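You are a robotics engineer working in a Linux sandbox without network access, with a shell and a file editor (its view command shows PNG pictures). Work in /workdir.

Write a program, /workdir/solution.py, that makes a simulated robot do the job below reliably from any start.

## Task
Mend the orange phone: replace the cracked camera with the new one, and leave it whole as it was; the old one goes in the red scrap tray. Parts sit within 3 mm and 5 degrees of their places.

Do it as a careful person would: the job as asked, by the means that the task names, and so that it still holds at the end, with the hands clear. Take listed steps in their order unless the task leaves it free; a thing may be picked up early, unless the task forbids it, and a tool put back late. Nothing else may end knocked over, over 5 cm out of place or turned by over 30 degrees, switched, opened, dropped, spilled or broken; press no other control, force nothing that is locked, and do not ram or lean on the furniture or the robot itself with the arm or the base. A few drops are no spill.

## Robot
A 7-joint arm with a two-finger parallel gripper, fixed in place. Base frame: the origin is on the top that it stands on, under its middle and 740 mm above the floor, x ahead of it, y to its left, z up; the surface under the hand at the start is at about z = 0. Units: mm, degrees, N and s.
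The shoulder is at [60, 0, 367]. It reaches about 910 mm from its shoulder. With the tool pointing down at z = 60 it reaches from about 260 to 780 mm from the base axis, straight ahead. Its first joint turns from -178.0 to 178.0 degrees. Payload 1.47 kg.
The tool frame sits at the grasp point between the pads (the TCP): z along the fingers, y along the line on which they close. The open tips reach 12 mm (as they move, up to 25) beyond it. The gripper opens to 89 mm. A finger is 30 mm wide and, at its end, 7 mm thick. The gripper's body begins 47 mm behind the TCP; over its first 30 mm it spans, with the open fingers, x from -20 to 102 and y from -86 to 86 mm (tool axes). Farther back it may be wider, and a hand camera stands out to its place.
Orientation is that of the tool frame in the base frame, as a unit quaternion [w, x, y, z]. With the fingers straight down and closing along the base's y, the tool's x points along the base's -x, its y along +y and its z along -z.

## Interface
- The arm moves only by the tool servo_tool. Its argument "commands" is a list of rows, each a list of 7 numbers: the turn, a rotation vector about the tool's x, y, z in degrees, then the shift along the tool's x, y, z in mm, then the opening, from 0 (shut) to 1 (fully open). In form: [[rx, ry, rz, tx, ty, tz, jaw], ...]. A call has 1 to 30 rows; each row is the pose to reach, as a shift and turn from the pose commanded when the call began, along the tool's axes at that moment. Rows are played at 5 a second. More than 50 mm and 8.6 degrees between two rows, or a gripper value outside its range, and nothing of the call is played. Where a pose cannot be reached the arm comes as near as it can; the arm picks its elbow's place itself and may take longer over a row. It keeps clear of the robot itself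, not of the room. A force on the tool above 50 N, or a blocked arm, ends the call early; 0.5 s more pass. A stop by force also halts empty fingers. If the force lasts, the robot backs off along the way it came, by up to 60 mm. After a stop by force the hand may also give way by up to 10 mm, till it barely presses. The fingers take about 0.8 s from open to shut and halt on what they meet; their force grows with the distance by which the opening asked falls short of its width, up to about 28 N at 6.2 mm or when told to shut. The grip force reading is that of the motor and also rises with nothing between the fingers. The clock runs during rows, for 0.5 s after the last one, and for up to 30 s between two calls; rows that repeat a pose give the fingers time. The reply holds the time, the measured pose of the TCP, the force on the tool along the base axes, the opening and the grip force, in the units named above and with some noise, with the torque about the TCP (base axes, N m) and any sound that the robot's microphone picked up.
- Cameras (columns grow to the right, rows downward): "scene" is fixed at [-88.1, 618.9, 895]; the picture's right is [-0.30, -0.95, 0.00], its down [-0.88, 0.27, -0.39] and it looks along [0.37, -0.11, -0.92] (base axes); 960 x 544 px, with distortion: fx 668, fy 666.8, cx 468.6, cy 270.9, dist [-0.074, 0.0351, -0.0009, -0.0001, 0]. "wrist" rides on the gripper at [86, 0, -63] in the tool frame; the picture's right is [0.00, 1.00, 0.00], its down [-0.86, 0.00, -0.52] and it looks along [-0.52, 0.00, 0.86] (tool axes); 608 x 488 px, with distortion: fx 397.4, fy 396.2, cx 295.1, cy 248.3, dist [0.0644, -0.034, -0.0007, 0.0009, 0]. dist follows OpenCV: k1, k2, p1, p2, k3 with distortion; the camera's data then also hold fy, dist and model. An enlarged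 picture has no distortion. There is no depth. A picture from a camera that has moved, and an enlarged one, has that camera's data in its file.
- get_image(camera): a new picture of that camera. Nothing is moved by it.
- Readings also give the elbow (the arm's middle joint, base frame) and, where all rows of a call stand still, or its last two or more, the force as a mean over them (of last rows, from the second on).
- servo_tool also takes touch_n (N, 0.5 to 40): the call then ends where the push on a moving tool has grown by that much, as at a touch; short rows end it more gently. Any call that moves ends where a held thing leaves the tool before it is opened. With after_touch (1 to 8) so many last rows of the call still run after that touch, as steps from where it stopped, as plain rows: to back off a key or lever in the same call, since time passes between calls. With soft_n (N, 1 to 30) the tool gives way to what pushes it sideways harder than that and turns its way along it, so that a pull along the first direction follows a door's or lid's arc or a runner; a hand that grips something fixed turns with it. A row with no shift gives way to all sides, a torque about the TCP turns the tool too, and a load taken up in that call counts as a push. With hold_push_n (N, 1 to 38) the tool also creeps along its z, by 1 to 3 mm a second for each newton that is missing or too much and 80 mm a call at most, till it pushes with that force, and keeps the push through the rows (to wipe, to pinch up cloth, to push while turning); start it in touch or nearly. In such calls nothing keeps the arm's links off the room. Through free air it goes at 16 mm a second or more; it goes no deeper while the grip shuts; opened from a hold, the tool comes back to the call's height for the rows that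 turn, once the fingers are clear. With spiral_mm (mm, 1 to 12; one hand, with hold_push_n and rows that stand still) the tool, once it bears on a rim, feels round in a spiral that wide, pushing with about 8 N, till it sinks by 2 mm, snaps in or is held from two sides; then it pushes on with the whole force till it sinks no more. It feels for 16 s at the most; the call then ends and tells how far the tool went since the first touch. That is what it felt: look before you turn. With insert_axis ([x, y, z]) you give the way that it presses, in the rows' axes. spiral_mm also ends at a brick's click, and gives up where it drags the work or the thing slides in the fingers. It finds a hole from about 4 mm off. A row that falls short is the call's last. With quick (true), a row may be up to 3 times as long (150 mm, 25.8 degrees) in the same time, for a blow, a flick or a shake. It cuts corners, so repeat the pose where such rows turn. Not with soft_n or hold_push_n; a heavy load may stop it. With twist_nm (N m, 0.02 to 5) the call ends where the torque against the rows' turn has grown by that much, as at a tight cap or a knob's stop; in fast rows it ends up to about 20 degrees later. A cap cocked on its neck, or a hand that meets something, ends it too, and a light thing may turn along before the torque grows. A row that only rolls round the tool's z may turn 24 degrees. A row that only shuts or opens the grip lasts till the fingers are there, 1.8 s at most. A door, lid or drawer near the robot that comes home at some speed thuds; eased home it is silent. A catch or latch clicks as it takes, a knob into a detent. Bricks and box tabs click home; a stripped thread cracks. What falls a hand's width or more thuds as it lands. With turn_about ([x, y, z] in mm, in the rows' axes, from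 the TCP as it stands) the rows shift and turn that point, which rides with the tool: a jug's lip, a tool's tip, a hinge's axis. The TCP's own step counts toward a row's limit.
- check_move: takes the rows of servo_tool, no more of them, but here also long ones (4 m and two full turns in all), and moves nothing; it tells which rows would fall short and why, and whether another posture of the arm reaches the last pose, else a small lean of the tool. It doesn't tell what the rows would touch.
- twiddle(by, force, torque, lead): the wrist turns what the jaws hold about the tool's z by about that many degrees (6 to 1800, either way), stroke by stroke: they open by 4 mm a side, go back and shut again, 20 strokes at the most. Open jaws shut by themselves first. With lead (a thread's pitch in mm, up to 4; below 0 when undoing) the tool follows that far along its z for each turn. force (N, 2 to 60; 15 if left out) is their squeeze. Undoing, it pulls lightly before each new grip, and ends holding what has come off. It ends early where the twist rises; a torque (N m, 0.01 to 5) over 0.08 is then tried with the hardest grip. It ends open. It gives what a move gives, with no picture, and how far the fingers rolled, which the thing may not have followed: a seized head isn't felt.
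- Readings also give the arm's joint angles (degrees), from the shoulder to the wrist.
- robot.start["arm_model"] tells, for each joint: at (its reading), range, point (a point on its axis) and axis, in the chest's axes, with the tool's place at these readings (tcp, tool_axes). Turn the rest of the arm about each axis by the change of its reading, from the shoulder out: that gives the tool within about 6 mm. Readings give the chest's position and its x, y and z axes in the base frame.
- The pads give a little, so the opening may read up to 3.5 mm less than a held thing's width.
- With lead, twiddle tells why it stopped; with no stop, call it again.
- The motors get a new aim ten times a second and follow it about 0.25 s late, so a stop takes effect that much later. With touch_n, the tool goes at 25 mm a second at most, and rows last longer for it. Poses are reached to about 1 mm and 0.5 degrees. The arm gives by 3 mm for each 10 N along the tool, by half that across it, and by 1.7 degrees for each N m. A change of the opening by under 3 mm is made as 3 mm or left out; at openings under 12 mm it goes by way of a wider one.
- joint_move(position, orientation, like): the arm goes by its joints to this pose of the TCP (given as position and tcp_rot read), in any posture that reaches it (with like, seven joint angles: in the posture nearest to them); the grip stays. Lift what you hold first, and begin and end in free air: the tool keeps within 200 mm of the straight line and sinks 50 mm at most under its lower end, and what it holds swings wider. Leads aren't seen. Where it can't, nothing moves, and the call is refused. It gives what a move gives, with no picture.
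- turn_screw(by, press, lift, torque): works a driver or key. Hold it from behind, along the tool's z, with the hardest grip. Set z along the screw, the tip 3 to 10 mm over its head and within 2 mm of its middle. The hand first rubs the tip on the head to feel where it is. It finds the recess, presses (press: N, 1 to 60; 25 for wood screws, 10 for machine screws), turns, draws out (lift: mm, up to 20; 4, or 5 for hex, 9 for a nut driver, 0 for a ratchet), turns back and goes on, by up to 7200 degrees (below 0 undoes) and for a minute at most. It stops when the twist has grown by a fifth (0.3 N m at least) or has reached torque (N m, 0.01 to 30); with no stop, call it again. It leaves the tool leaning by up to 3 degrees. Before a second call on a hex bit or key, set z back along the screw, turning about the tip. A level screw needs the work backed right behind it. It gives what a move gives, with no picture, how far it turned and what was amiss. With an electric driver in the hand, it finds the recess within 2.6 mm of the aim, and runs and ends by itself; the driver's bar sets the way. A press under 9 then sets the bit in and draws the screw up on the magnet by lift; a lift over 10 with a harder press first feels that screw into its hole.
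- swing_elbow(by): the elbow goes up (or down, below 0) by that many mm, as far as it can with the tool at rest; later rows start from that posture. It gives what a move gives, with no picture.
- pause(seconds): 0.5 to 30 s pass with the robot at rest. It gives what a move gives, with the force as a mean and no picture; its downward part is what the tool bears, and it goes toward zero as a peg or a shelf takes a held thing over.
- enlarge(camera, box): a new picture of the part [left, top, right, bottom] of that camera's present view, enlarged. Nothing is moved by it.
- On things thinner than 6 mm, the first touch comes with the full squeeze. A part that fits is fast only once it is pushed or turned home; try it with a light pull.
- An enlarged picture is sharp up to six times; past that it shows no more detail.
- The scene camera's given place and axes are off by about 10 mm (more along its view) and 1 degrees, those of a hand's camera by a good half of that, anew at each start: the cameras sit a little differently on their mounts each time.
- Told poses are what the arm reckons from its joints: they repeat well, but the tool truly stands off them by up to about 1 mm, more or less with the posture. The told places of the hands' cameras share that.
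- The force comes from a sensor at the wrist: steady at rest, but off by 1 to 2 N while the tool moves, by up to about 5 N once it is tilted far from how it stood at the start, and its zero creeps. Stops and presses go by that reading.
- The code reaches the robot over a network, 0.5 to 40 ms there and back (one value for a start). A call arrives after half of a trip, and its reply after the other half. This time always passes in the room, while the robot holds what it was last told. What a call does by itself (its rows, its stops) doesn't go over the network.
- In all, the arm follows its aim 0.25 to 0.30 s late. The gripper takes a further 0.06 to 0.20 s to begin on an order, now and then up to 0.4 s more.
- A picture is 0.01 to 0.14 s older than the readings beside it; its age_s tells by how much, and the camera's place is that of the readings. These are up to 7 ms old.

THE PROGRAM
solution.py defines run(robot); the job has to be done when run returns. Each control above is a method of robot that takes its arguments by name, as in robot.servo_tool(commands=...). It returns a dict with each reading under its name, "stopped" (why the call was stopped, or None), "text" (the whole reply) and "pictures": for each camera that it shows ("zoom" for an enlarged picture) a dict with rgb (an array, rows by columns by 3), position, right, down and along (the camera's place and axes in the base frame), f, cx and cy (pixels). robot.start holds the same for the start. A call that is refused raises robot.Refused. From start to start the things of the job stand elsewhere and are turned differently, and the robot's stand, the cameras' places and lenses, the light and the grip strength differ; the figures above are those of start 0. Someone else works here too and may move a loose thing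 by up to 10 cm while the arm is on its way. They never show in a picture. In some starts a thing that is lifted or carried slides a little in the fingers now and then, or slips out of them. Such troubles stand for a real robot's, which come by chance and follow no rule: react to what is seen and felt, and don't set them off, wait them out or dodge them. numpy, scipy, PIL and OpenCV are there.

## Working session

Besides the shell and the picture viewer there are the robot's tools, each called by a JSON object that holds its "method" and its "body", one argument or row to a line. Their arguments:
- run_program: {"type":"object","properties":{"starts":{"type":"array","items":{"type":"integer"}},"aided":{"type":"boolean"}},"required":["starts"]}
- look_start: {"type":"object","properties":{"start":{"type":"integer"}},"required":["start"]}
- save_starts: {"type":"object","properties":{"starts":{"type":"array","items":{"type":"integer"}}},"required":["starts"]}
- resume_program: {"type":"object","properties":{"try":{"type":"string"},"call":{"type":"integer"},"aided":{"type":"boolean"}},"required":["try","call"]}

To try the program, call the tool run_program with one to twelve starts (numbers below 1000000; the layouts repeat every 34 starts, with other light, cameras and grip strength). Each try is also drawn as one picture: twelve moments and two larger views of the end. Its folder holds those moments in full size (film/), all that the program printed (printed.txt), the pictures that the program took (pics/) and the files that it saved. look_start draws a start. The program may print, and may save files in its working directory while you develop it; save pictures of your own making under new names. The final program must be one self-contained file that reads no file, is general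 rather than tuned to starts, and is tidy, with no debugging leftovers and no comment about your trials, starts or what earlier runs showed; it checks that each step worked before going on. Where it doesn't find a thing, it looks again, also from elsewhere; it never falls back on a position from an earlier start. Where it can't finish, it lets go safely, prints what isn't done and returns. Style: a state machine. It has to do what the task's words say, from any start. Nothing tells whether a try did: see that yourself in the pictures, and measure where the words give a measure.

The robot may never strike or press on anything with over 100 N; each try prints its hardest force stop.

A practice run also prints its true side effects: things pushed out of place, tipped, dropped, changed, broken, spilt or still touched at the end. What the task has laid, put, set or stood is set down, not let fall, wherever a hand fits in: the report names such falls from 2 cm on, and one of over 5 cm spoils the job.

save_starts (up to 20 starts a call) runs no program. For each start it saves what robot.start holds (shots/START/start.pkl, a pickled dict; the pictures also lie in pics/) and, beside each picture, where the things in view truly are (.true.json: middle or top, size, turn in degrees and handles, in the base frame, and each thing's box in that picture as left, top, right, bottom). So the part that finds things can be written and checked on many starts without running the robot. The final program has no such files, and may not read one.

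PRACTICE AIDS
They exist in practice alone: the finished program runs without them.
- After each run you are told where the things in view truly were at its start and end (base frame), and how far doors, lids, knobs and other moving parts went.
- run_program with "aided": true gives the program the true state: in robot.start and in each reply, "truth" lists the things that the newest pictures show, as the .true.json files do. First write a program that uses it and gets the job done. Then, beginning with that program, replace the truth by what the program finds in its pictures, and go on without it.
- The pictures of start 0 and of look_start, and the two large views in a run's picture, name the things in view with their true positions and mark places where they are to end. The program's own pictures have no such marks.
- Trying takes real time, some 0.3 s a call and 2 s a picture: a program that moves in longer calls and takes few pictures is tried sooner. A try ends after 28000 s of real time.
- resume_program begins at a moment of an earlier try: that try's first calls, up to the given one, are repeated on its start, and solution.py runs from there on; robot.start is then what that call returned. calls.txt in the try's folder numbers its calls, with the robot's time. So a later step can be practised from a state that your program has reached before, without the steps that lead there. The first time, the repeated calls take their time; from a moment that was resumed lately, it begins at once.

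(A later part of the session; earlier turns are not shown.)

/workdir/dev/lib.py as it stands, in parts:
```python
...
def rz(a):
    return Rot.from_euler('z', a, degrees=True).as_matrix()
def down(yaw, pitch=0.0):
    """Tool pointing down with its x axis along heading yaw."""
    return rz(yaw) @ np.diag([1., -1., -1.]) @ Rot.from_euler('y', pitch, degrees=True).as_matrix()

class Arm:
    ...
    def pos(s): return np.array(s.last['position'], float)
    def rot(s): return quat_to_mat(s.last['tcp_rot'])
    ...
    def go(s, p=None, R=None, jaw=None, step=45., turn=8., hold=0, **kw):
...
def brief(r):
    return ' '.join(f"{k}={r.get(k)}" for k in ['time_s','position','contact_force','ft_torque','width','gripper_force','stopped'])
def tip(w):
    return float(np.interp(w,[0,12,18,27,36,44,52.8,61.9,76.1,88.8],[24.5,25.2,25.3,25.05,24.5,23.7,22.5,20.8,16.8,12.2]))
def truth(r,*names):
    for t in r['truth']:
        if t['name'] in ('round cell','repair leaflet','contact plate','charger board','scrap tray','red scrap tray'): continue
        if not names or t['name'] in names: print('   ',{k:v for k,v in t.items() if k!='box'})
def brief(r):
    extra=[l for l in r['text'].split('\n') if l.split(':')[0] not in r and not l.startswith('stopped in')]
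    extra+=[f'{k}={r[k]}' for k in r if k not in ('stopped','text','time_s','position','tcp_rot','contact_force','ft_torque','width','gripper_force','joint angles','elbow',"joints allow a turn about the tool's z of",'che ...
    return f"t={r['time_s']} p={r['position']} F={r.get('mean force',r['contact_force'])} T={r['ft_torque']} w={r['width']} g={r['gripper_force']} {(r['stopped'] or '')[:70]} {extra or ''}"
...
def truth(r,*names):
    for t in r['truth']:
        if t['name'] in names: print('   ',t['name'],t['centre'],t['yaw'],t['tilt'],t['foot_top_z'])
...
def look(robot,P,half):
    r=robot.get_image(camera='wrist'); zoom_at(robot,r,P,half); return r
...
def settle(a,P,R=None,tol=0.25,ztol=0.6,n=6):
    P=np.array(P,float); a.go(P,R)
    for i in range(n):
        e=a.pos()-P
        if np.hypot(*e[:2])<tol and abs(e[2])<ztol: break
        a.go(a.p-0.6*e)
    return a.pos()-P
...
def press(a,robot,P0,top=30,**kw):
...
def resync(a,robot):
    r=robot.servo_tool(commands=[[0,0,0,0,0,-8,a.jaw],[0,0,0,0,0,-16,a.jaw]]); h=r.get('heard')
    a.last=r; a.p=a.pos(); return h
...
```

{"method": "resume_program", "body": {
  "try": "016_start0",
  "call": 436,
  "aided": true
}}

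```text
start 0: the program ran to its end; ended at 474 s after 21 calls; force stops 0; side effects: mend case is still touched; picture: runs/019_start0/film.png
truly, at the start (base frame, mm): opened chassis middle [220.0, 520.0, 23.0], turned -90.0 degrees; rear shell middle [220.0, 520.0, 30.0], turned -90.0 degrees; new camera middle [312.0, 568.0, 2.0], turned 46.0 degrees; bumper case middle [220.0, 520.0, 31.0], turned -90.0 degrees; red scrap tray top [275.0, 665.0, 4.0], turned -90.0 degrees; round cell middle [185.0, 130.0, 35.0], turned -90.0 degrees; round cell middle [237.0, 130.0, 35.0], turned -40.0 degrees
truly, at the end (base frame, mm): opened chassis middle [220.0, 520.0, 23.0], turned -90.0 degrees; rear shell middle [220.0, 520.0, 30.0], turned -90.0 degrees; bumper case middle [222.0, 518.0, 61.0], turned -90.0 degrees; cracked camera middle [275.0, 658.0, 6.0], turned -90.0 degrees; red scrap tray top [275.0, 665.0, 4.0], turned -90.0 degrees; scrap tray middle [275.0, 665.0, 8.0], turned -90.0 degrees; repair leaflet middle [481.0, 493.0, 133.0], turned -79.0 degrees; round cell middle [237.0, 130.0, 35.0], turned -40.0 degrees; round cell middle [185.0, 130.0, 35.0], turned -90.0 degrees; contact plate middle [317.0, 120.0, 19.0], turned -88.0 degrees; round cell middle [237.0, 88.0, 35.0], turned 60.0 degrees; round cell middle [185.0, 88.0, 35.0], turned 10.0 degrees
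[-0.1, 0.3, 1.5]
24:[-0.4, -0.2, 0.1] F[-1.9, -3.3, 21.7] snap 
    rear shell [220.0, 520.0, 30.0] -90.0 0 [24.0, 35.0]
t=460.3 p=[219.5, 515.1, 39.1] F=[0.0, 2.58, 2.05] T=[0.1, -0.06, -0.02] w=67.7 g=2.0  
    rear shell [220.0, 520.0, 30.0] -90.0 0 [24.0, 35.0]
t=461.2 p=[217.7, 514.9, 52.1] F=[0.0, 5.8, -3.9] T=[-0.01, 0.0, -0.04] w=67.9 g=2.7  
    rear shell [220.0, 520.0, 30.0] -90.0 0 [24.0, 35.0]
t=462.1 p=[219.7, 513.3, 96.1] F=[-0.6, -0.1, -0.1] T=[0.02, -0.08, 0.0] w=67.2 g=0.1  
    rear shell [220.0, 520.0, 30.0] -90.0 0 [24.0, 35.0]
t=472.9 p=[221.2, 323.7, 91.8] F=[-0.2, -0.1, -0.3] T=[0.02, -0.03, 0.0] w=29.3 g=27.7  
    rear shell [220.0, 520.0, 30.0] -90.0 0 [24.0, 35.0]
t=474.4 p=[221.7, 518.2, 80.7] F=[-0.6, -0.1, 0.1] T=[0.03, -0.08, 0.01] w=29.3 g=27.9  
    rear shell [220.0, 520.0, 30.0] -90.0 0 [24.0, 35.0]
    bumper case [222.0, 518.0, 61.0] -90.0 0 [55.0, 67.0]
```

```bash
cd /workdir; python3 -c "
from PIL import Image
im=Image.open('runs/019_start0/film.png'); im.crop((0,600,1280,1000)).save('/tmp/a.png')"
```

```text
(no output)
```

View /tmp/a.png

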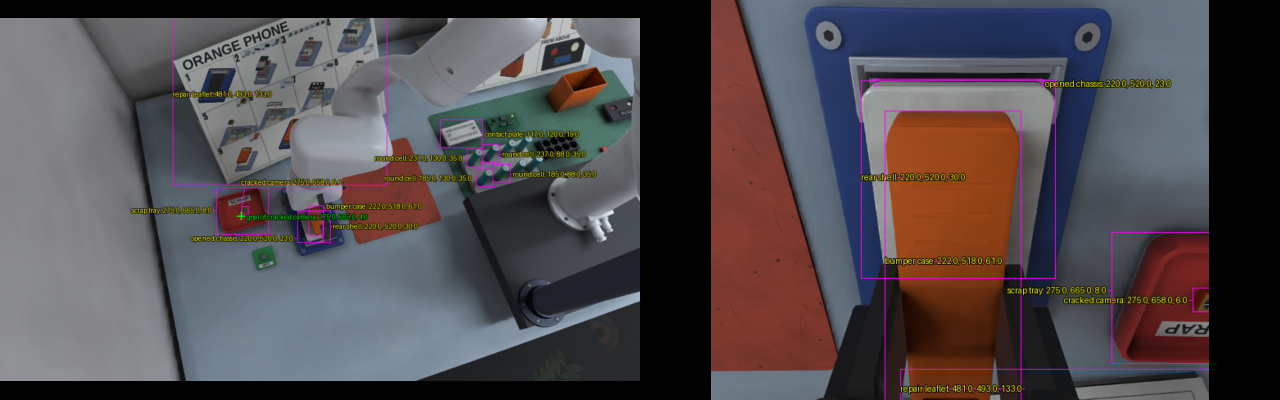

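```bash
cd /workdir
cat >> dev/lib.py <<'EOF'
def unload(a,robot):
    for k in range(6):
        r=robot.servo_tool(commands=[[0,0,0,0,0,0,a.jaw]]*6,hold_push_n=1,soft_n=1); a.last=r
        print('  unload',brief(r))
        if np.linalg.norm(r['contact_force'])<2.5: break
    a.p,a.R=a.pos(),a.rot()
EOF
cat > dev/e1.py <<'EOF'
def run(robot):
    a=Arm(robot); a.jaw=0
    R=down(180); f=lambda v:np.round(v,1).tolist()
    P0=np.array([220.7,520.2,48.4]); w=58
    settle(a,P0+[0,0,11],R); r=a.go(a.p-[0,0,15],step=1.5,touch_n=3); print(f(a.pos()-P0))
    print(press(a,robot,P0,soft_n=2,top=36)); unload(a,robot)
    r=a.go(jaw=68/88.8,hold=2); print(brief(r)); a.go([220,520,95],R,jaw=72/88.8)
    x,y=220,325.5
    a.go([x,y,95]); a.go([x,y,32]); settle(a,[x,y,24.2])
    for w in (61.5,60.5,59.5,58,56,52):
        a.go(jaw=72/88.8,hold=2); r=a.go(jaw=w/88.8,hold=3); s=f"ask {w} w={r['width']} g={r['gripper_force']}"
        r=a.go([x,y,40],step=4,hold=4); print(s,'lifted',r['width'],r['gripper_force'],r['stopped'],end=''); truth(r,'bumper case')
        robot.get_image(camera='wrist')
        r=a.go([x,y,22],step=2,touch_n=2); settle(a,[x,y,24.2])
    a.go(jaw=72/88.8,hold=2)
EOF
cat dev/lib.py dev/e1.py > solution.py
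```

```text
(no output)
```

{"method": "resume_program", "body": {
  "try": "016_start0",
  "call": 436,
  "aided": true
}}

```text
start 0: the program ran to its end; ended at 553 s after 82 calls; force stops 4, the hardest at 70 N; side effects: none; picture: runs/020_start0/film.png
truly, at the start (base frame, mm): opened chassis middle [220.0, 520.0, 23.0], turned -90.0 degrees; rear shell middle [220.0, 520.0, 30.0], turned -90.0 degrees; new camera middle [312.0, 568.0, 2.0], turned 46.0 degrees; bumper case middle [220.0, 520.0, 31.0], turned -90.0 degrees; red scrap tray top [275.0, 665.0, 4.0], turned -90.0 degrees; round cell middle [185.0, 130.0, 35.0], turned -90.0 degrees; round cell middle [237.0, 130.0, 35.0], turned -40.0 degrees
truly, at the end (base frame, mm): opened chassis middle [220.0, 520.0, 23.0], turned -90.0 degrees; rear shell middle [220.0, 520.0, 30.0], turned -90.0 degrees; bumper case middle [221.0, 310.0, 8.0], turned -90.0 degrees; cracked camera middle [275.0, 658.0, 6.0], turned -90.0 degrees; red scrap tray top [275.0, 665.0, 4.0], turned -90.0 degrees; round cell middle [237.0, 130.0, 35.0], turned -40.0 degrees; round cell middle [185.0, 130.0, 35.0], turned -90.0 degrees; contact plate middle [317.0, 120.0, 19.0], turned -88.0 degrees; round cell middle [237.0, 88.0, 35.0], turned 60.0 degrees; round cell middle [185.0, 88.0, 35.0], turned 10.0 degrees; round cell middle [237.0, 46.0, 35.0], turned 160.0 degrees; round cell middle [185.0, 46.0, 35.0], turned 110.0 degrees; repair leaflet middle [481.0, 493.0, 133.0], turned -79.0 degrees; round cell middle [237.0, 4.0, 35.0], turned -100.0 degrees; round cell middle [185.0, 4.0, 35.0], turned -150.0 degrees; charger board middle [317.0, 5.0, 19.0], turned -92.0 degrees
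[-0.1, 0.3, 1.5]
24:[-0.4, -0.2, 0.1] F[-1.9, -3.3, 21.7] snap 
  unload t=460.5 p=[220.2, 520.0, 48.5] F=[0.37, 3.17, 4.33] T=[-0.01, -0.07, 0.0] w=58.1 g=28.0  
t=462.0 p=[220.0, 518.9, 47.8] F=[-0.26, 0.29, 0.44] T=[0.06, -0.06, 0.0] w=67.9 g=0.0  
ask 61.5 w=61.9 g=0.1 lifted 61.9 0.2 None    bumper case [220.0, 325.0, 8.0] -90.0 0 [2.0, 13.0]
ask 60.5 w=60.5 g=0.0 lifted 60.0 0.0 None    bumper case [221.0, 326.0, 8.0] -90.0 0 [2.0, 13.0]
ask 59.5 w=61.9 g=9.7 lifted 52.1 0.1 stopped in row 5: the held thing left the tool; the commanded pose is now the measured one    bumper case [221.0, 317.0, 8.0] -90.0 0 [2.0, 13.0]
ask 58 w=58.8 g=2.7 lifted 57.6 0.0 None    bumper case [221.0, 317.0, 8.0] -90.0 0 [2.0, 13.0]
ask 56 w=56.4 g=1.2 lifted 55.9 0.2 None    bumper case [221.0, 317.0, 8.0] -90.0 0 [2.0, 13.0]
ask 52 w=52.3 g=1.7 lifted 51.6 0.2 None    bumper case [221.0, 310.0, 8.0] -90.0 0 [2.0, 13.0]
```

```bash
cd /workdir; sed -n '445,460p' runs/020_start0/calls.txt | cut -d' ' -f1,2 | tr '\n' ';'
cat > dev/e1.py <<'EOF'
def run(robot):
    a=Arm(robot); a.jaw=72/88.8
    R=down(180); f=lambda v:np.round(v,1).tolist()
    for w in (59.5,57,54,45):
        r=robot.get_image(camera='wrist'); t=[t for t in r['truth'] if t['name']=='bumper case'][0]; x,y=t['centre'][:2]
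        a.go([x,y,60],down(t['yaw']+270),jaw=74/88.8); settle(a,[x,y,34]); a.go([x,y,24.2],step=2,touch_n=3)
        r=a.go(jaw=w/88.8); out=[(r['width'],r['gripper_force'])]
        for k in range(2):
            r=robot.pause(seconds=0.7); out.append((r['width'],r['gripper_force']))
        out.append('lift')
        for dz in (1.5,2,4,8):
            r=a.go(a.p+[0,0,dz],step=2); out.append((r['width'],r['gripper_force'],(r['stopped'] or '')[17:30]))
        r=robot.get_image(camera='wrist')
        print(w,*out); truth(r,'bumper case')
        r=a.go([a.p[0],a.p[1],20],step=2,touch_n=2); r=a.go(jaw=74/88.8,hold=2); a.go([x,y,70])
EOF
cat dev/lib.py dev/e1.py > solution.py
```

```text
445 463.0;446 464.5;447 465.5;448 466.2;449 467.1;450 467.9;451 469.0;452 470.6;453 472.7;454 472.8;455 474.3;456 475.1;457 475.8;458 477.1;459 478.9;460 481.0;
```

{"method": "resume_program", "body": {
  "try": "020_start0",
  "call": 449,
  "aided": true
}}

```text
start 0: the program ran to its end; ended at 545 s after 83 calls; force stops 0; side effects: none; picture: runs/021_start0/film.png
truly, at the start (base frame, mm): opened chassis middle [220.0, 520.0, 23.0], turned -90.0 degrees; rear shell middle [220.0, 520.0, 30.0], turned -90.0 degrees; new camera middle [312.0, 568.0, 2.0], turned 46.0 degrees; bumper case middle [220.0, 520.0, 31.0], turned -90.0 degrees; red scrap tray top [275.0, 665.0, 4.0], turned -90.0 degrees; round cell middle [185.0, 130.0, 35.0], turned -90.0 degrees; round cell middle [237.0, 130.0, 35.0], turned -40.0 degrees
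truly, at the end (base frame, mm): opened chassis middle [220.0, 520.0, 23.0], turned -90.0 degrees; rear shell middle [220.0, 520.0, 30.0], turned -90.0 degrees; bumper case middle [220.0, 327.0, 8.0], turned -90.0 degrees; cracked camera middle [275.0, 658.0, 6.0], turned -90.0 degrees; red scrap tray top [275.0, 665.0, 4.0], turned -90.0 degrees; round cell middle [237.0, 130.0, 35.0], turned -40.0 degrees; round cell middle [185.0, 130.0, 35.0], turned -90.0 degrees; round cell middle [237.0, 88.0, 35.0], turned 60.0 degrees; round cell middle [185.0, 88.0, 35.0], turned 10.0 degrees; round cell middle [237.0, 46.0, 35.0], turned 160.0 degrees; round cell middle [185.0, 46.0, 35.0], turned 110.0 degrees; repair leaflet middle [481.0, 493.0, 133.0], turned -79.0 degrees; round cell middle [237.0, 4.0, 35.0], turned -100.0 degrees; round cell middle [185.0, 4.0, 35.0], turned -150.0 degrees; charger board middle [317.0, 5.0, 19.0], turned -92.0 degrees; scrap tray middle [275.0, 665.0, 8.0], turned -90.0 degrees
59.5 (60.5, 1.0) (60.5, 1.0) (60.5, 1.4) lift (60.5, 0.9, '') (60.5, 0.5, '') (60.5, 0.7, '') (61.2, 5.5, '')
    bumper case [220.0, 327.0, 16.0] -90.0 0 [10.0, 21.0]
57 (57.1, 0.5) (57.6, 0.7) (57.1, 0.3) lift (57.6, 1.0, '') (57.1, 0.5, '') (57.1, 0.6, '') (56.9, 0.1, '')
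    bumper case [220.0, 326.0, 8.0] -90.0 0 [2.0, 13.0]
54 (54.5, 1.2) (54.5, 0.7) (54.5, 1.2) lift (54.7, 0.8, '') (54.7, 0.9, '') (54.5, 1.0, '') (54.0, 0.0, '')
    bumper case [220.0, 326.0, 8.0] -90.0 0 [2.0, 13.0]
45 (46.1, 1.7) (46.1, 1.9) (46.1, 1.7) lift (45.6, 1.6, '') (45.6, 1.5, '') (45.6, 1.5, '') (45.6, 0.9, '')
    bumper case [220.0, 327.0, 21.0] -90.0 0 [16.0, 27.0]
```

```bash
cd /workdir; 
cat > dev/e1.py <<'EOF'
def run(robot):
    a=Arm(robot); a.jaw=72/88.8
    R=down(180); f=lambda v:np.round(v,1).tolist()
    for du,z in ((0,24.2),(0,26),(0,28),(0,29.5),(0,30.5),(20,26),(-30,26),(-45,26),(45,26),(0,24.2)):
        r=robot.get_image(camera='wrist'); t=[t for t in r['truth'] if t['name']=='bumper case'][0]; x,y=t['centre'][:2]; x+=du
        a.go([x,y,60],down(t['yaw']+270),jaw=74/88.8); settle(a,[x,y,34],tol=0.5); a.go([x,y,z],step=2,touch_n=3)
        r=a.go(jaw=0,hold=2); out=[r['position'][2],(r['width'],r['gripper_force'])]
        for dz in (4,12):
            r=a.go(a.p+[0,0,dz],step=4,hold=2); out.append((r['width'],r['gripper_force'],(r['stopped'] or '')[17:30]))
        r=robot.get_image(camera='wrist')
        print(du,z,*out,end=''); truth(r,'bumper case')
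        r=a.go([a.p[0],a.p[1],20],step=2,touch_n=2); r=a.go(jaw=74/88.8,hold=2); a.go([x,y,70])
EOF
cat dev/lib.py dev/e1.py > solution.py
```

```text
(no output)
```

{"method": "resume_program", "body": {
  "try": "020_start0",
  "call": 449,
  "aided": true
}}

```text
start 0: the program ran to its end; ended at 610 s after 124 calls; force stops 0; side effects: none; picture: runs/022_start0/film.png
truly, at the start (base frame, mm): opened chassis middle [220.0, 520.0, 23.0], turned -90.0 degrees; rear shell middle [220.0, 520.0, 30.0], turned -90.0 degrees; new camera middle [312.0, 568.0, 2.0], turned 46.0 degrees; bumper case middle [220.0, 520.0, 31.0], turned -90.0 degrees; red scrap tray top [275.0, 665.0, 4.0], turned -90.0 degrees; round cell middle [185.0, 130.0, 35.0], turned -90.0 degrees; round cell middle [237.0, 130.0, 35.0], turned -40.0 degrees
truly, at the end (base frame, mm): opened chassis middle [220.0, 520.0, 23.0], turned -90.0 degrees; rear shell middle [220.0, 520.0, 30.0], turned -90.0 degrees; bumper case middle [220.0, 325.0, 8.0], turned -90.0 degrees; cracked camera middle [275.0, 658.0, 6.0], turned -90.0 degrees; red scrap tray top [275.0, 665.0, 4.0], turned -90.0 degrees; round cell middle [237.0, 130.0, 35.0], turned -40.0 degrees; round cell middle [185.0, 130.0, 35.0], turned -90.0 degrees; round cell middle [237.0, 88.0, 35.0], turned 60.0 degrees; round cell middle [185.0, 88.0, 35.0], turned 10.0 degrees; round cell middle [237.0, 46.0, 35.0], turned 160.0 degrees; round cell middle [185.0, 46.0, 35.0], turned 110.0 degrees; repair leaflet middle [481.0, 493.0, 133.0], turned -79.0 degrees; round cell middle [237.0, 4.0, 35.0], turned -100.0 degrees; round cell middle [185.0, 4.0, 35.0], turned -150.0 degrees; charger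 board middle [317.0, 5.0, 19.0], turned -92.0 degrees; scrap tray middle [275.0, 665.0, 8.0], turned -90.0 degrees
0 24.2 27.1 (29.5, 26.1) (29.5, 25.6, '') (29.5, 25.6, '')    bumper case [220.0, 327.0, 21.0] -90.0 0 [15.0, 26.0]
0 26 27.4 (29.5, 24.7) (29.5, 24.5, '') (29.5, 24.7, '')    bumper case [220.0, 327.0, 23.0] -90.0 0 [17.0, 28.0]
0 28 29.1 (29.3, 27.9) (29.3, 28.2, '') (29.3, 28.1, '')    bumper case [220.0, 326.0, 22.0] -90.0 0 [17.0, 28.0]
0 29.5 30.8 (29.5, 25.6) (29.5, 25.7, '') (29.5, 25.6, '')    bumper case [220.0, 327.0, 22.0] -90.0 0 [17.0, 28.0]
0 30.5 31.8 (29.3, 27.5) (29.3, 27.8, '') (29.3, 27.9, '')    bumper case [219.0, 327.0, 22.0] -90.0 0 [16.0, 28.0]
20 26 27.4 (29.3, 27.8) (29.3, 28.3, '') (29.3, 27.3, '')    bumper case [219.0, 326.0, 22.0] -90.0 0 [16.0, 28.0]
-30 26 27.2 (29.5, 25.6) (29.5, 25.0, '') (29.5, 25.8, '')    bumper case [220.0, 326.0, 23.0] -90.0 0 [17.0, 28.0]
-45 26 27.1 (29.3, 27.9) (29.3, 27.5, '') (29.3, 28.3, '')    bumper case [220.0, 325.0, 23.0] -90.0 0 [17.0, 28.0]
45 26 27.7 (29.3, 27.8) (29.3, 28.0, '') (29.3, 28.0, '')    bumper case [218.0, 325.0, 22.0] -90.0 0 [16.0, 28.0]
0 24.2 27.1 (29.5, 23.5) (29.5, 23.5, '') (29.5, 23.1, '')    bumper case [220.0, 325.0, 21.0] -90.0 0 [15.0, 26.0]
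```

```bash
cd /workdir
cat > dev/e1.py <<'EOF'
def run(robot):
    a=Arm(robot); a.jaw=72/88.8
    R=down(180); f=lambda v:np.round(v,1).tolist()
    x,y=220,325.5
    settle(a,[x,y,34],R,tol=0.3); a.go([x,y,29.0],step=2); print(f(a.pos()))
    r=a.go(jaw=0,hold=2); print(brief(r)); g=a.pos()
    a.go([x,y,75]); a.go([220,520,75]); r=look(robot,[170,520,50],45); truth(r,'bumper case')
    e=settle(a,[220,520,64],tol=0.2); r=a.go(a.p-[0,0,10],step=1,touch_n=2); print(e,brief(r)); truth(r,'bumper case')
    z0=a.p[2]-tip(29.3)
    for w in (36,44,52,57,60,63,70):
        r=a.go([a.p[0],a.p[1],z0+tip(w)],jaw=w/88.8,hold=1); print(w,brief(r),end=''); truth(r,'bumper case')
    a.go([200,520,100]); r=look(robot,[200,520,35],70); truth(r,'bumper case')
EOF
cat dev/lib.py dev/e1.py > solution.py
```

```text
(no output)
```

{"method": "resume_program", "body": {
  "try": "020_start0",
  "call": 449,
  "aided": true
}}

```text
start 0: the program ran to its end; ended at 490 s after 25 calls; force stops 0; side effects: none; picture: runs/023_start0/film.png
truly, at the start (base frame, mm): opened chassis middle [220.0, 520.0, 23.0], turned -90.0 degrees; rear shell middle [220.0, 520.0, 30.0], turned -90.0 degrees; new camera middle [312.0, 568.0, 2.0], turned 46.0 degrees; bumper case middle [220.0, 520.0, 31.0], turned -90.0 degrees; red scrap tray top [275.0, 665.0, 4.0], turned -90.0 degrees; round cell middle [185.0, 130.0, 35.0], turned -90.0 degrees; round cell middle [237.0, 130.0, 35.0], turned -40.0 degrees
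truly, at the end (base frame, mm): opened chassis middle [220.0, 520.0, 23.0], turned -90.0 degrees; rear shell middle [220.0, 520.0, 30.0], turned -90.0 degrees; bumper case middle [220.0, 520.0, 32.0], turned -90.0 degrees; cracked camera middle [275.0, 658.0, 6.0], turned -90.0 degrees; red scrap tray top [275.0, 665.0, 4.0], turned -90.0 degrees; scrap tray middle [275.0, 665.0, 8.0], turned -90.0 degrees; repair leaflet middle [481.0, 493.0, 133.0], turned -79.0 degrees; round cell middle [185.0, 130.0, 35.0], turned -90.0 degrees; round cell middle [237.0, 130.0, 35.0], turned -40.0 degrees; contact plate middle [317.0, 120.0, 19.0], turned -88.0 degrees; round cell middle [185.0, 88.0, 35.0], turned 10.0 degrees; round cell middle [237.0, 88.0, 35.0], turned 60.0 degrees
[220.4, 325.7, 29.6]
t=475.9 p=[220.2, 325.8, 30.0] F=[-0.71, -0.42, 1.93] T=[0.0, 0.15, 0.03] w=29.3 g=27.5  
    bumper case [220.0, 521.0, 53.0] -90.0 0 [48.0, 59.0]
[0.  0.1 0.2] t=482.1 p=[220.1, 520.3, 54.7] F=[-0.6, -0.1, -0.1] T=[0.03, -0.09, 0.01] w=61.7 g=27.5  
    bumper case [220.0, 520.0, 36.0] -90.0 0 [31.0, 42.0]
36 t=483.0 p=[220.1, 520.4, 53.3] F=[-0.5, -0.2, -0.2] T=[0.03, -0.07, 0.01] w=61.7 g=27.7      bumper case [220.0, 520.0, 35.0] -90.0 0 [29.0, 41.0]
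44 t=484.0 p=[220.1, 520.5, 53.4] F=[-0.4, -0.2, -0.2] T=[0.04, -0.06, 0.01] w=61.7 g=28.2      bumper case [220.0, 520.0, 35.0] -90.0 0 [30.0, 41.0]
52 t=484.9 p=[220.1, 520.3, 52.0] F=[-0.6, -0.4, 0.0] T=[0.05, -0.06, 0.02] w=61.7 g=28.0      bumper case [220.0, 520.0, 34.0] -90.0 0 [28.0, 39.0]
57 t=485.9 p=[220.1, 520.4, 50.7] F=[-0.6, -0.1, 0.2] T=[0.01, -0.07, 0.01] w=61.7 g=17.7      bumper case [220.0, 520.0, 33.0] -90.0 0 [27.0, 38.0]
60 t=486.8 p=[220.1, 520.4, 50.7] F=[-0.6, 0.0, 0.3] T=[0.01, -0.08, 0.0] w=61.7 g=3.4      bumper case [220.0, 520.0, 33.0] -90.0 0 [27.0, 38.0]
63 t=488.3 p=[220.3, 520.2, 49.6] F=[-0.5, -0.3, 0.4] T=[0.06, -0.07, 0.01] w=63.1 g=0.1      bumper case [220.0, 520.0, 32.0] -90.0 0 [26.0, 38.0]
70 t=489.2 p=[220.0, 520.3, 47.7] F=[-0.6, 0.1, -0.1] T=[0.0, -0.08, 0.01] w=70.3 g=0.0      bumper case [220.0, 520.0, 32.0] -90.0 0 [26.0, 38.0]
    bumper case [220.0, 520.0, 32.0] -90.0 0 [26.0, 38.0]
```

```bash
cd /workdir
cat > dev/e1.py <<'EOF'
def run(robot):
    a=Arm(robot); a.jaw=72/88.8
    R=down(180); f=lambda v:np.round(v,1).tolist()
    x,y=220,325.5
    settle(a,[x,y,34],R,tol=0.3); a.go([x,y,28.0],step=2)
    r=a.go(jaw=0,hold=2); g=a.pos()
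    a.go([x,y,80]); a.go([220,521.5,80]); 
    def cz(r): return [t['centre'] for t in r['truth'] if t['name']=='bumper case'][0]
    out=[]
    for z in (72,68,66,64,63,62,61,60,62,66,72,85,66,62):
        r=a.go([220,521.5,z],touch_n=2); out.append(f"{r['position'][2]}:w{r['width']}:{cz(r)[2]}{'T' if r['stopped'] else ''}")
        if z in (66,60): robot.get_image(camera='wrist')
    print(*out)
    for dx,dy,da in [(0,1.5,0),(1.5,-1,0),(0,0,0.6),(-2,0,-0.6),(0,0,0)]:
        settle(a,[220+dx,520+dy,62],rz(da)@R); r=a.go(a.p-[0,0,15],step=1.5,touch_n=2); s=f(a.pos()); t=r['time_s']; w=r['width']
        if a.pos()[2]>54:
            r=robot.servo_tool(commands=[[0,0,0,0,0,0,0]]*3,hold_push_n=6,spiral_mm=3); a.last=r
        print((dx,dy,da),s,w,f(a.pos()),r['width'],round(r['time_s']-t,1),(r['stopped'] or '')[17:50],r.get('heard',''),cz(r)); 
        if (dx,dy,da)!=(0,0,0): resync(a,robot); a.R=a.rot()
    print(press(a,robot,np.array([220,520,47.5]),soft_n=2,top=36)); unload(a,robot)
    r=a.go(jaw=72/88.8,hold=2); a.go([200,520,100],R); r=look(robot,[200,520,35],70); truth(r,'bumper case')
EOF
cat dev/lib.py dev/e1.py > solution.py
```

```text
(no output)
```

{"method": "resume_program", "body": {
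  "try": "020_start0",
  "call": 449,
  "aided": true
}}

```text
start 0: the program ran to its end; ended at 581 s after 84 calls; force stops 0; side effects: none; picture: runs/024_start0/film.png
truly, at the start (base frame, mm): opened chassis middle [220.0, 520.0, 23.0], turned -90.0 degrees; rear shell middle [220.0, 520.0, 30.0], turned -90.0 degrees; new camera middle [312.0, 568.0, 2.0], turned 46.0 degrees; bumper case middle [220.0, 520.0, 31.0], turned -90.0 degrees; red scrap tray top [275.0, 665.0, 4.0], turned -90.0 degrees; round cell middle [185.0, 130.0, 35.0], turned -90.0 degrees; round cell middle [237.0, 130.0, 35.0], turned -40.0 degrees
truly, at the end (base frame, mm): rear shell middle [220.0, 520.0, 30.0], turned -90.0 degrees; bumper case middle [220.0, 520.0, 31.0], turned -90.0 degrees; cracked camera middle [275.0, 658.0, 6.0], turned -90.0 degrees; red scrap tray top [275.0, 665.0, 4.0], turned -90.0 degrees; scrap tray middle [275.0, 665.0, 8.0], turned -90.0 degrees; repair leaflet middle [481.0, 493.0, 133.0], turned -79.0 degrees; round cell middle [185.0, 130.0, 35.0], turned -90.0 degrees; round cell middle [237.0, 130.0, 35.0], turned -40.0 degrees; contact plate middle [317.0, 120.0, 19.0], turned -88.0 degrees; round cell middle [185.0, 88.0, 35.0], turned 10.0 degrees; round cell middle [237.0, 88.0, 35.0], turned 60.0 degrees
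71.6:w48.7:50.0 68.6:w60.5:50.0 65.7:w61.7:47.0 64.6:w61.7:46.0 63.7:w61.7:45.0 62.4:w61.7:44.0 61.4:w61.7:43.0 60.2:w61.7:42.0 62.4:w61.7:44.0 66.2:w61.7:48.0 72.4:w61.7:54.0 84.9:w61.7:66.0 66.4:w61.7:48.0 62.1:w61.7:43.0
(0, 1.5, 0) [219.9, 521.9, 59.5] 61.7 [219.9, 519.5, 51.1] 61.7 8.0  it sank and bears again, or is h  [220.0, 520.0, 32.0]
(1.5, -1, 0) [221.1, 519.5, 59.2] 61.7 [219.6, 520.0, 51.0] 61.7 8.9  it sank and bears again, or is h  [220.0, 520.0, 33.0]
(0, 0, 0.6) [219.8, 520.2, 60.0] 61.7 [222.5, 519.6, 54.2] 61.7 12.7  it sank and bears again, or is h  [221.0, 520.0, 36.0]
(-2, 0, -0.6) [217.9, 519.9, 59.6] 61.7 [223.9, 512.8, 59.3] 61.7 7.1   [224.0, 513.0, 41.0]
(0, 0, 0) [219.7, 519.9, 60.2] 61.7 [219.8, 519.8, 50.6] 61.7 6.9  it sank and bears again, or is h  [220.0, 520.0, 32.0]
30:[-0.2, -0.1, 1.5] F[-1.6, -3.2, 27.9] snap 
  unload t=576.7 p=[219.8, 519.9, 49.0] F=[0.62, 4.44, 5.67] T=[-0.04, -0.05, -0.01] w=61.7 g=28.1  
  unload t=578.4 p=[219.8, 520.0, 49.0] F=[-0.14, 1.21, 1.67] T=[0.04, -0.06, 0.0] w=61.7 g=27.4  
    bumper case [220.0, 520.0, 31.0] -90.0 0 [25.0, 37.0]
```

```bash
cd /workdir && cat dev/lib.py && ls dev runs shots | head -120
```

```text
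import numpy as np, cv2, json, pickle, time
from scipy.spatial.transform import Rotation as Rot

def quat_to_mat(q):
    return Rot.from_quat([q[1], q[2], q[3], q[0]]).as_matrix()
def mat_to_quat(R):
    x, y, z, w = Rot.from_matrix(R).as_quat()
    return [float(w), float(x), float(y), float(z)]
def rz(a):
    return Rot.from_euler('z', a, degrees=True).as_matrix()
def down(yaw, pitch=0.0):
    """Tool pointing down with its x axis along heading yaw."""
    return rz(yaw) @ np.diag([1., -1., -1.]) @ Rot.from_euler('y', pitch, degrees=True).as_matrix()

class Arm:
    def __init__(s, robot):
        s.robot = robot
        s.last = robot.start
        s.p = np.array(robot.start['position'], float)
        s.R = quat_to_mat(robot.start['tcp_rot'])
        s.jaw = min(1.0, robot.start['width'] / 88.8)
    def pos(s): return np.array(s.last['position'], float)
    def rot(s): return quat_to_mat(s.last['tcp_rot'])
    def rows(s, p, R, jaw, step=45., turn=8.):
        dp = s.R.T @ (np.array(p) - s.p)
        rv = Rot.from_matrix(s.R.T @ R).as_rotvec(degrees=True)
        n = int(max(1, np.ceil(np.linalg.norm(dp) / step), np.ceil(np.linalg.norm(rv) / turn)))
        return [[*map(float, rv * k / n), *map(float, dp * k / n), float(jaw)] for k in range(1, n + 1)]
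    def go(s, p=None, R=None, jaw=None, step=45., turn=8., hold=0, **kw):
        p = s.p if p is None else np.array(p, float)
        R = s.R if R is None else R
        jaw = s.jaw if jaw is None else jaw
        while True:
            rows = s.rows(p, R, jaw, step, turn)
            done = len(rows) + hold <= 30
            rows = rows + [rows[-1]] * hold if done else rows[:min(len(rows), 30 - hold)]
            r = s.robot.servo_tool(commands=rows, **kw)
            s.last = r; s.jaw = jaw
            if r['stopped']:
                s.p, s.R = s.pos(), s.rot()
                return r
            s.p = s.p + s.R @ np.array(rows[-1][3:6])
            s.R = s.R @ Rot.from_rotvec(rows[-1][:3], degrees=True).as_matrix()
            if done: return r
def brief(r):
    return ' '.join(f"{k}={r.get(k)}" for k in ['time_s','position','contact_force','ft_torque','width','gripper_force','stopped'])
def tip(w):
    return float(np.interp(w,[0,12,18,27,36,44,52.8,61.9,76.1,88.8],[24.5,25.2,25.3,25.05,24.5,23.7,22.5,20.8,16.8,12.2]))
def truth(r,*names):
    for t in r['truth']:
        if t['name'] in ('round cell','repair leaflet','contact plate','charger board','scrap tray','red scrap tray'): continue
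        if not names or t['name'] in names: print('   ',{k:v for k,v in t.items() if k!='box'})
def brief(r):
    extra=[l for l in r['text'].split('\n') if l.split(':')[0] not in r and not l.startswith('stopped in')]
    extra+=[f'{k}={r[k]}' for k in r if k not in ('stopped','text','time_s','position','tcp_rot','contact_force','ft_torque','width','gripper_force','joint angles','elbow',"joints allow a turn about the tool's z of",'chest position','chest axes','truth','pictures','mean force')]
    return f"t={r['time_s']} p={r['position']} F={r.get('mean force',r['contact_force'])} T={r['ft_torque']} w={r['width']} g={r['gripper_force']} {(r['stopped'] or '')[:70]} {extra or ''}"
def brief(r):
    f=r.get('mean force',r['contact_force'])
    return f"t={r['time_s']} p={r['position']} F={f} T={r['ft_torque']} w={r['width']} g={r['gripper_force']} {(r['stopped'] or '')[:60]} {r.get('heard','')}"
def truth(r,*names):
    for t in r['truth']:
        if t['name'] in names: print('   ',t['name'],t['centre'],t['yaw'],t['tilt'],t['foot_top_z'])
def zoom_at(robot,r,P,half):
    c=r['pictures']['wrist']; d=np.array(P)-c['position']
    u=c['cx']+c['f']*(d@c['right'])/(d@c['along']); v=c['cy']+c['f']*(d@c['down'])/(d@c['along'])
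    h=half*c['f']/(d@c['along'])
    return robot.enlarge(camera='wrist',box=[int(max(0,u-h)),int(max(0,v-0.8*h)),int(min(607,u+h)),int(min(487,v+0.8*h))])
def look(robot,P,half):
    r=robot.get_image(camera='wrist'); zoom_at(robot,r,P,half); return r
def zoom_scene(robot,P,half):
    c=robot.start['pictures']['scene']; d=np.array(P)-c['position']
    u=c['cx']+c['f']*(d@c['right'])/(d@c['along']); v=c['cy']+c['f']*(d@c['down'])/(d@c['along'])
    h=half*c['f']/(d@c['along'])
    return robot.enlarge(camera='scene',box=[int(max(0,u-h)),int(max(0,v-0.57*h)),int(min(959,u+h)),int(min(543,v+0.57*h))])
def settle(a,P,R=None,tol=0.25,ztol=0.6,n=6):
    P=np.array(P,float); a.go(P,R)
    for i in range(n):
        e=a.pos()-P
        if np.hypot(*e[:2])<tol and abs(e[2])<ztol: break
        a.go(a.p-0.6*e)
    return a.pos()-P
def capture_test(a,robot,P0,R0,w,offs,up=6,push=15):
    f=lambda v:np.round(v,1).tolist()
    for dx,dy,da in offs:
        e=settle(a,P0+[dx,dy,up],rz(da)@R0)
        r=a.go(a.p-[0,0,up+3],step=1,touch_n=3); s1=f(a.pos()-P0); h=r.get('heard','')
        out=[]
        for k in range(8):
            r=a.go(a.p-[0,0,1.2],hold=1); F=r['contact_force']
            if r.get('heard') or k==0 or F[2]>push: out.append(f"{f(a.pos()-P0)} F{F} {r.get('heard','')}")
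            if F[2]>push: break
        r=a.go(a.p+[0,0,14],step=2)
        print((dx,dy,da),'touch',s1,h,'|',*out,'| pull',r.get('heard'),r['width'],(r['stopped'] or '')[:40])
def press(a,robot,P0,top=30,**kw):
    f=lambda v:np.round(v,1).tolist()
    out=''
    for F in (6,12,18,24,30,36):
        if F>top: break
        r=robot.servo_tool(commands=[[0,0,0,0,0,0,a.jaw]]*5,hold_push_n=F,**kw); a.last=r
        out=f"{F}:{f(a.pos()-P0)} F{f(r['mean force'] if 'mean force' in r else r['contact_force'])} {r.get('heard','')} {(r['stopped'] or '')[:40]}"
        if r.get('heard'): break
    return out
def resync(a,robot):
    r=robot.servo_tool(commands=[[0,0,0,0,0,-8,a.jaw],[0,0,0,0,0,-16,a.jaw]]); h=r.get('heard')
    a.last=r; a.p=a.pos(); return h
def probe(a,robot,P0,R,tests,up,deep=3):
    f=lambda v:np.round(v,1).tolist()
    for dx,dy,da in tests:
        e=settle(a,P0+[dx,dy,up],rz(da)@R,tol=0.2,n=8); s0=f(a.pos()-P0)
        t0=np.array(robot.pause(seconds=0.5)['ft_torque'])
        r=a.go(a.p-[0,0,up+deep],step=1,touch_n=2)
        r=a.go(a.p-[0,0,0.8],hold=2)
        print((dx,dy,da),s0,'->',f(a.pos()-P0),f(r['mean force']),np.round(np.array(r['ft_torque'])-t0,2).tolist(),r.get('heard',''))
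        a.go(a.p+[0,0,P0[2]+up+1-a.p[2]],step=3)
def unload(a,robot):
    for k in range(6):
        r=robot.servo_tool(commands=[[0,0,0,0,0,0,a.jaw]]*6,hold_push_n=1,soft_n=1); a.last=r
        print('  unload',brief(r))
        if np.linalg.norm(r['contact_force'])<2.5: break
    a.p,a.R=a.pos(),a.rot()
dev:
e1.py
lib.py
mont.py

runs:
002_start0
003_start0
004_start0
005_start0
006_start0
007_start0
008_start0
009_start13
009_start17
010_start0
011_start0
012_start0
013_start0
014_start0
015_start0
016_start0
017_start0
018_start0
019_start0
020_start0
021_start0
022_start0
023_start0
024_start0

shots:
0
1
10
11
12
13
14
15
16
17
18
19
2
3
4
5
6
7
8
9
```

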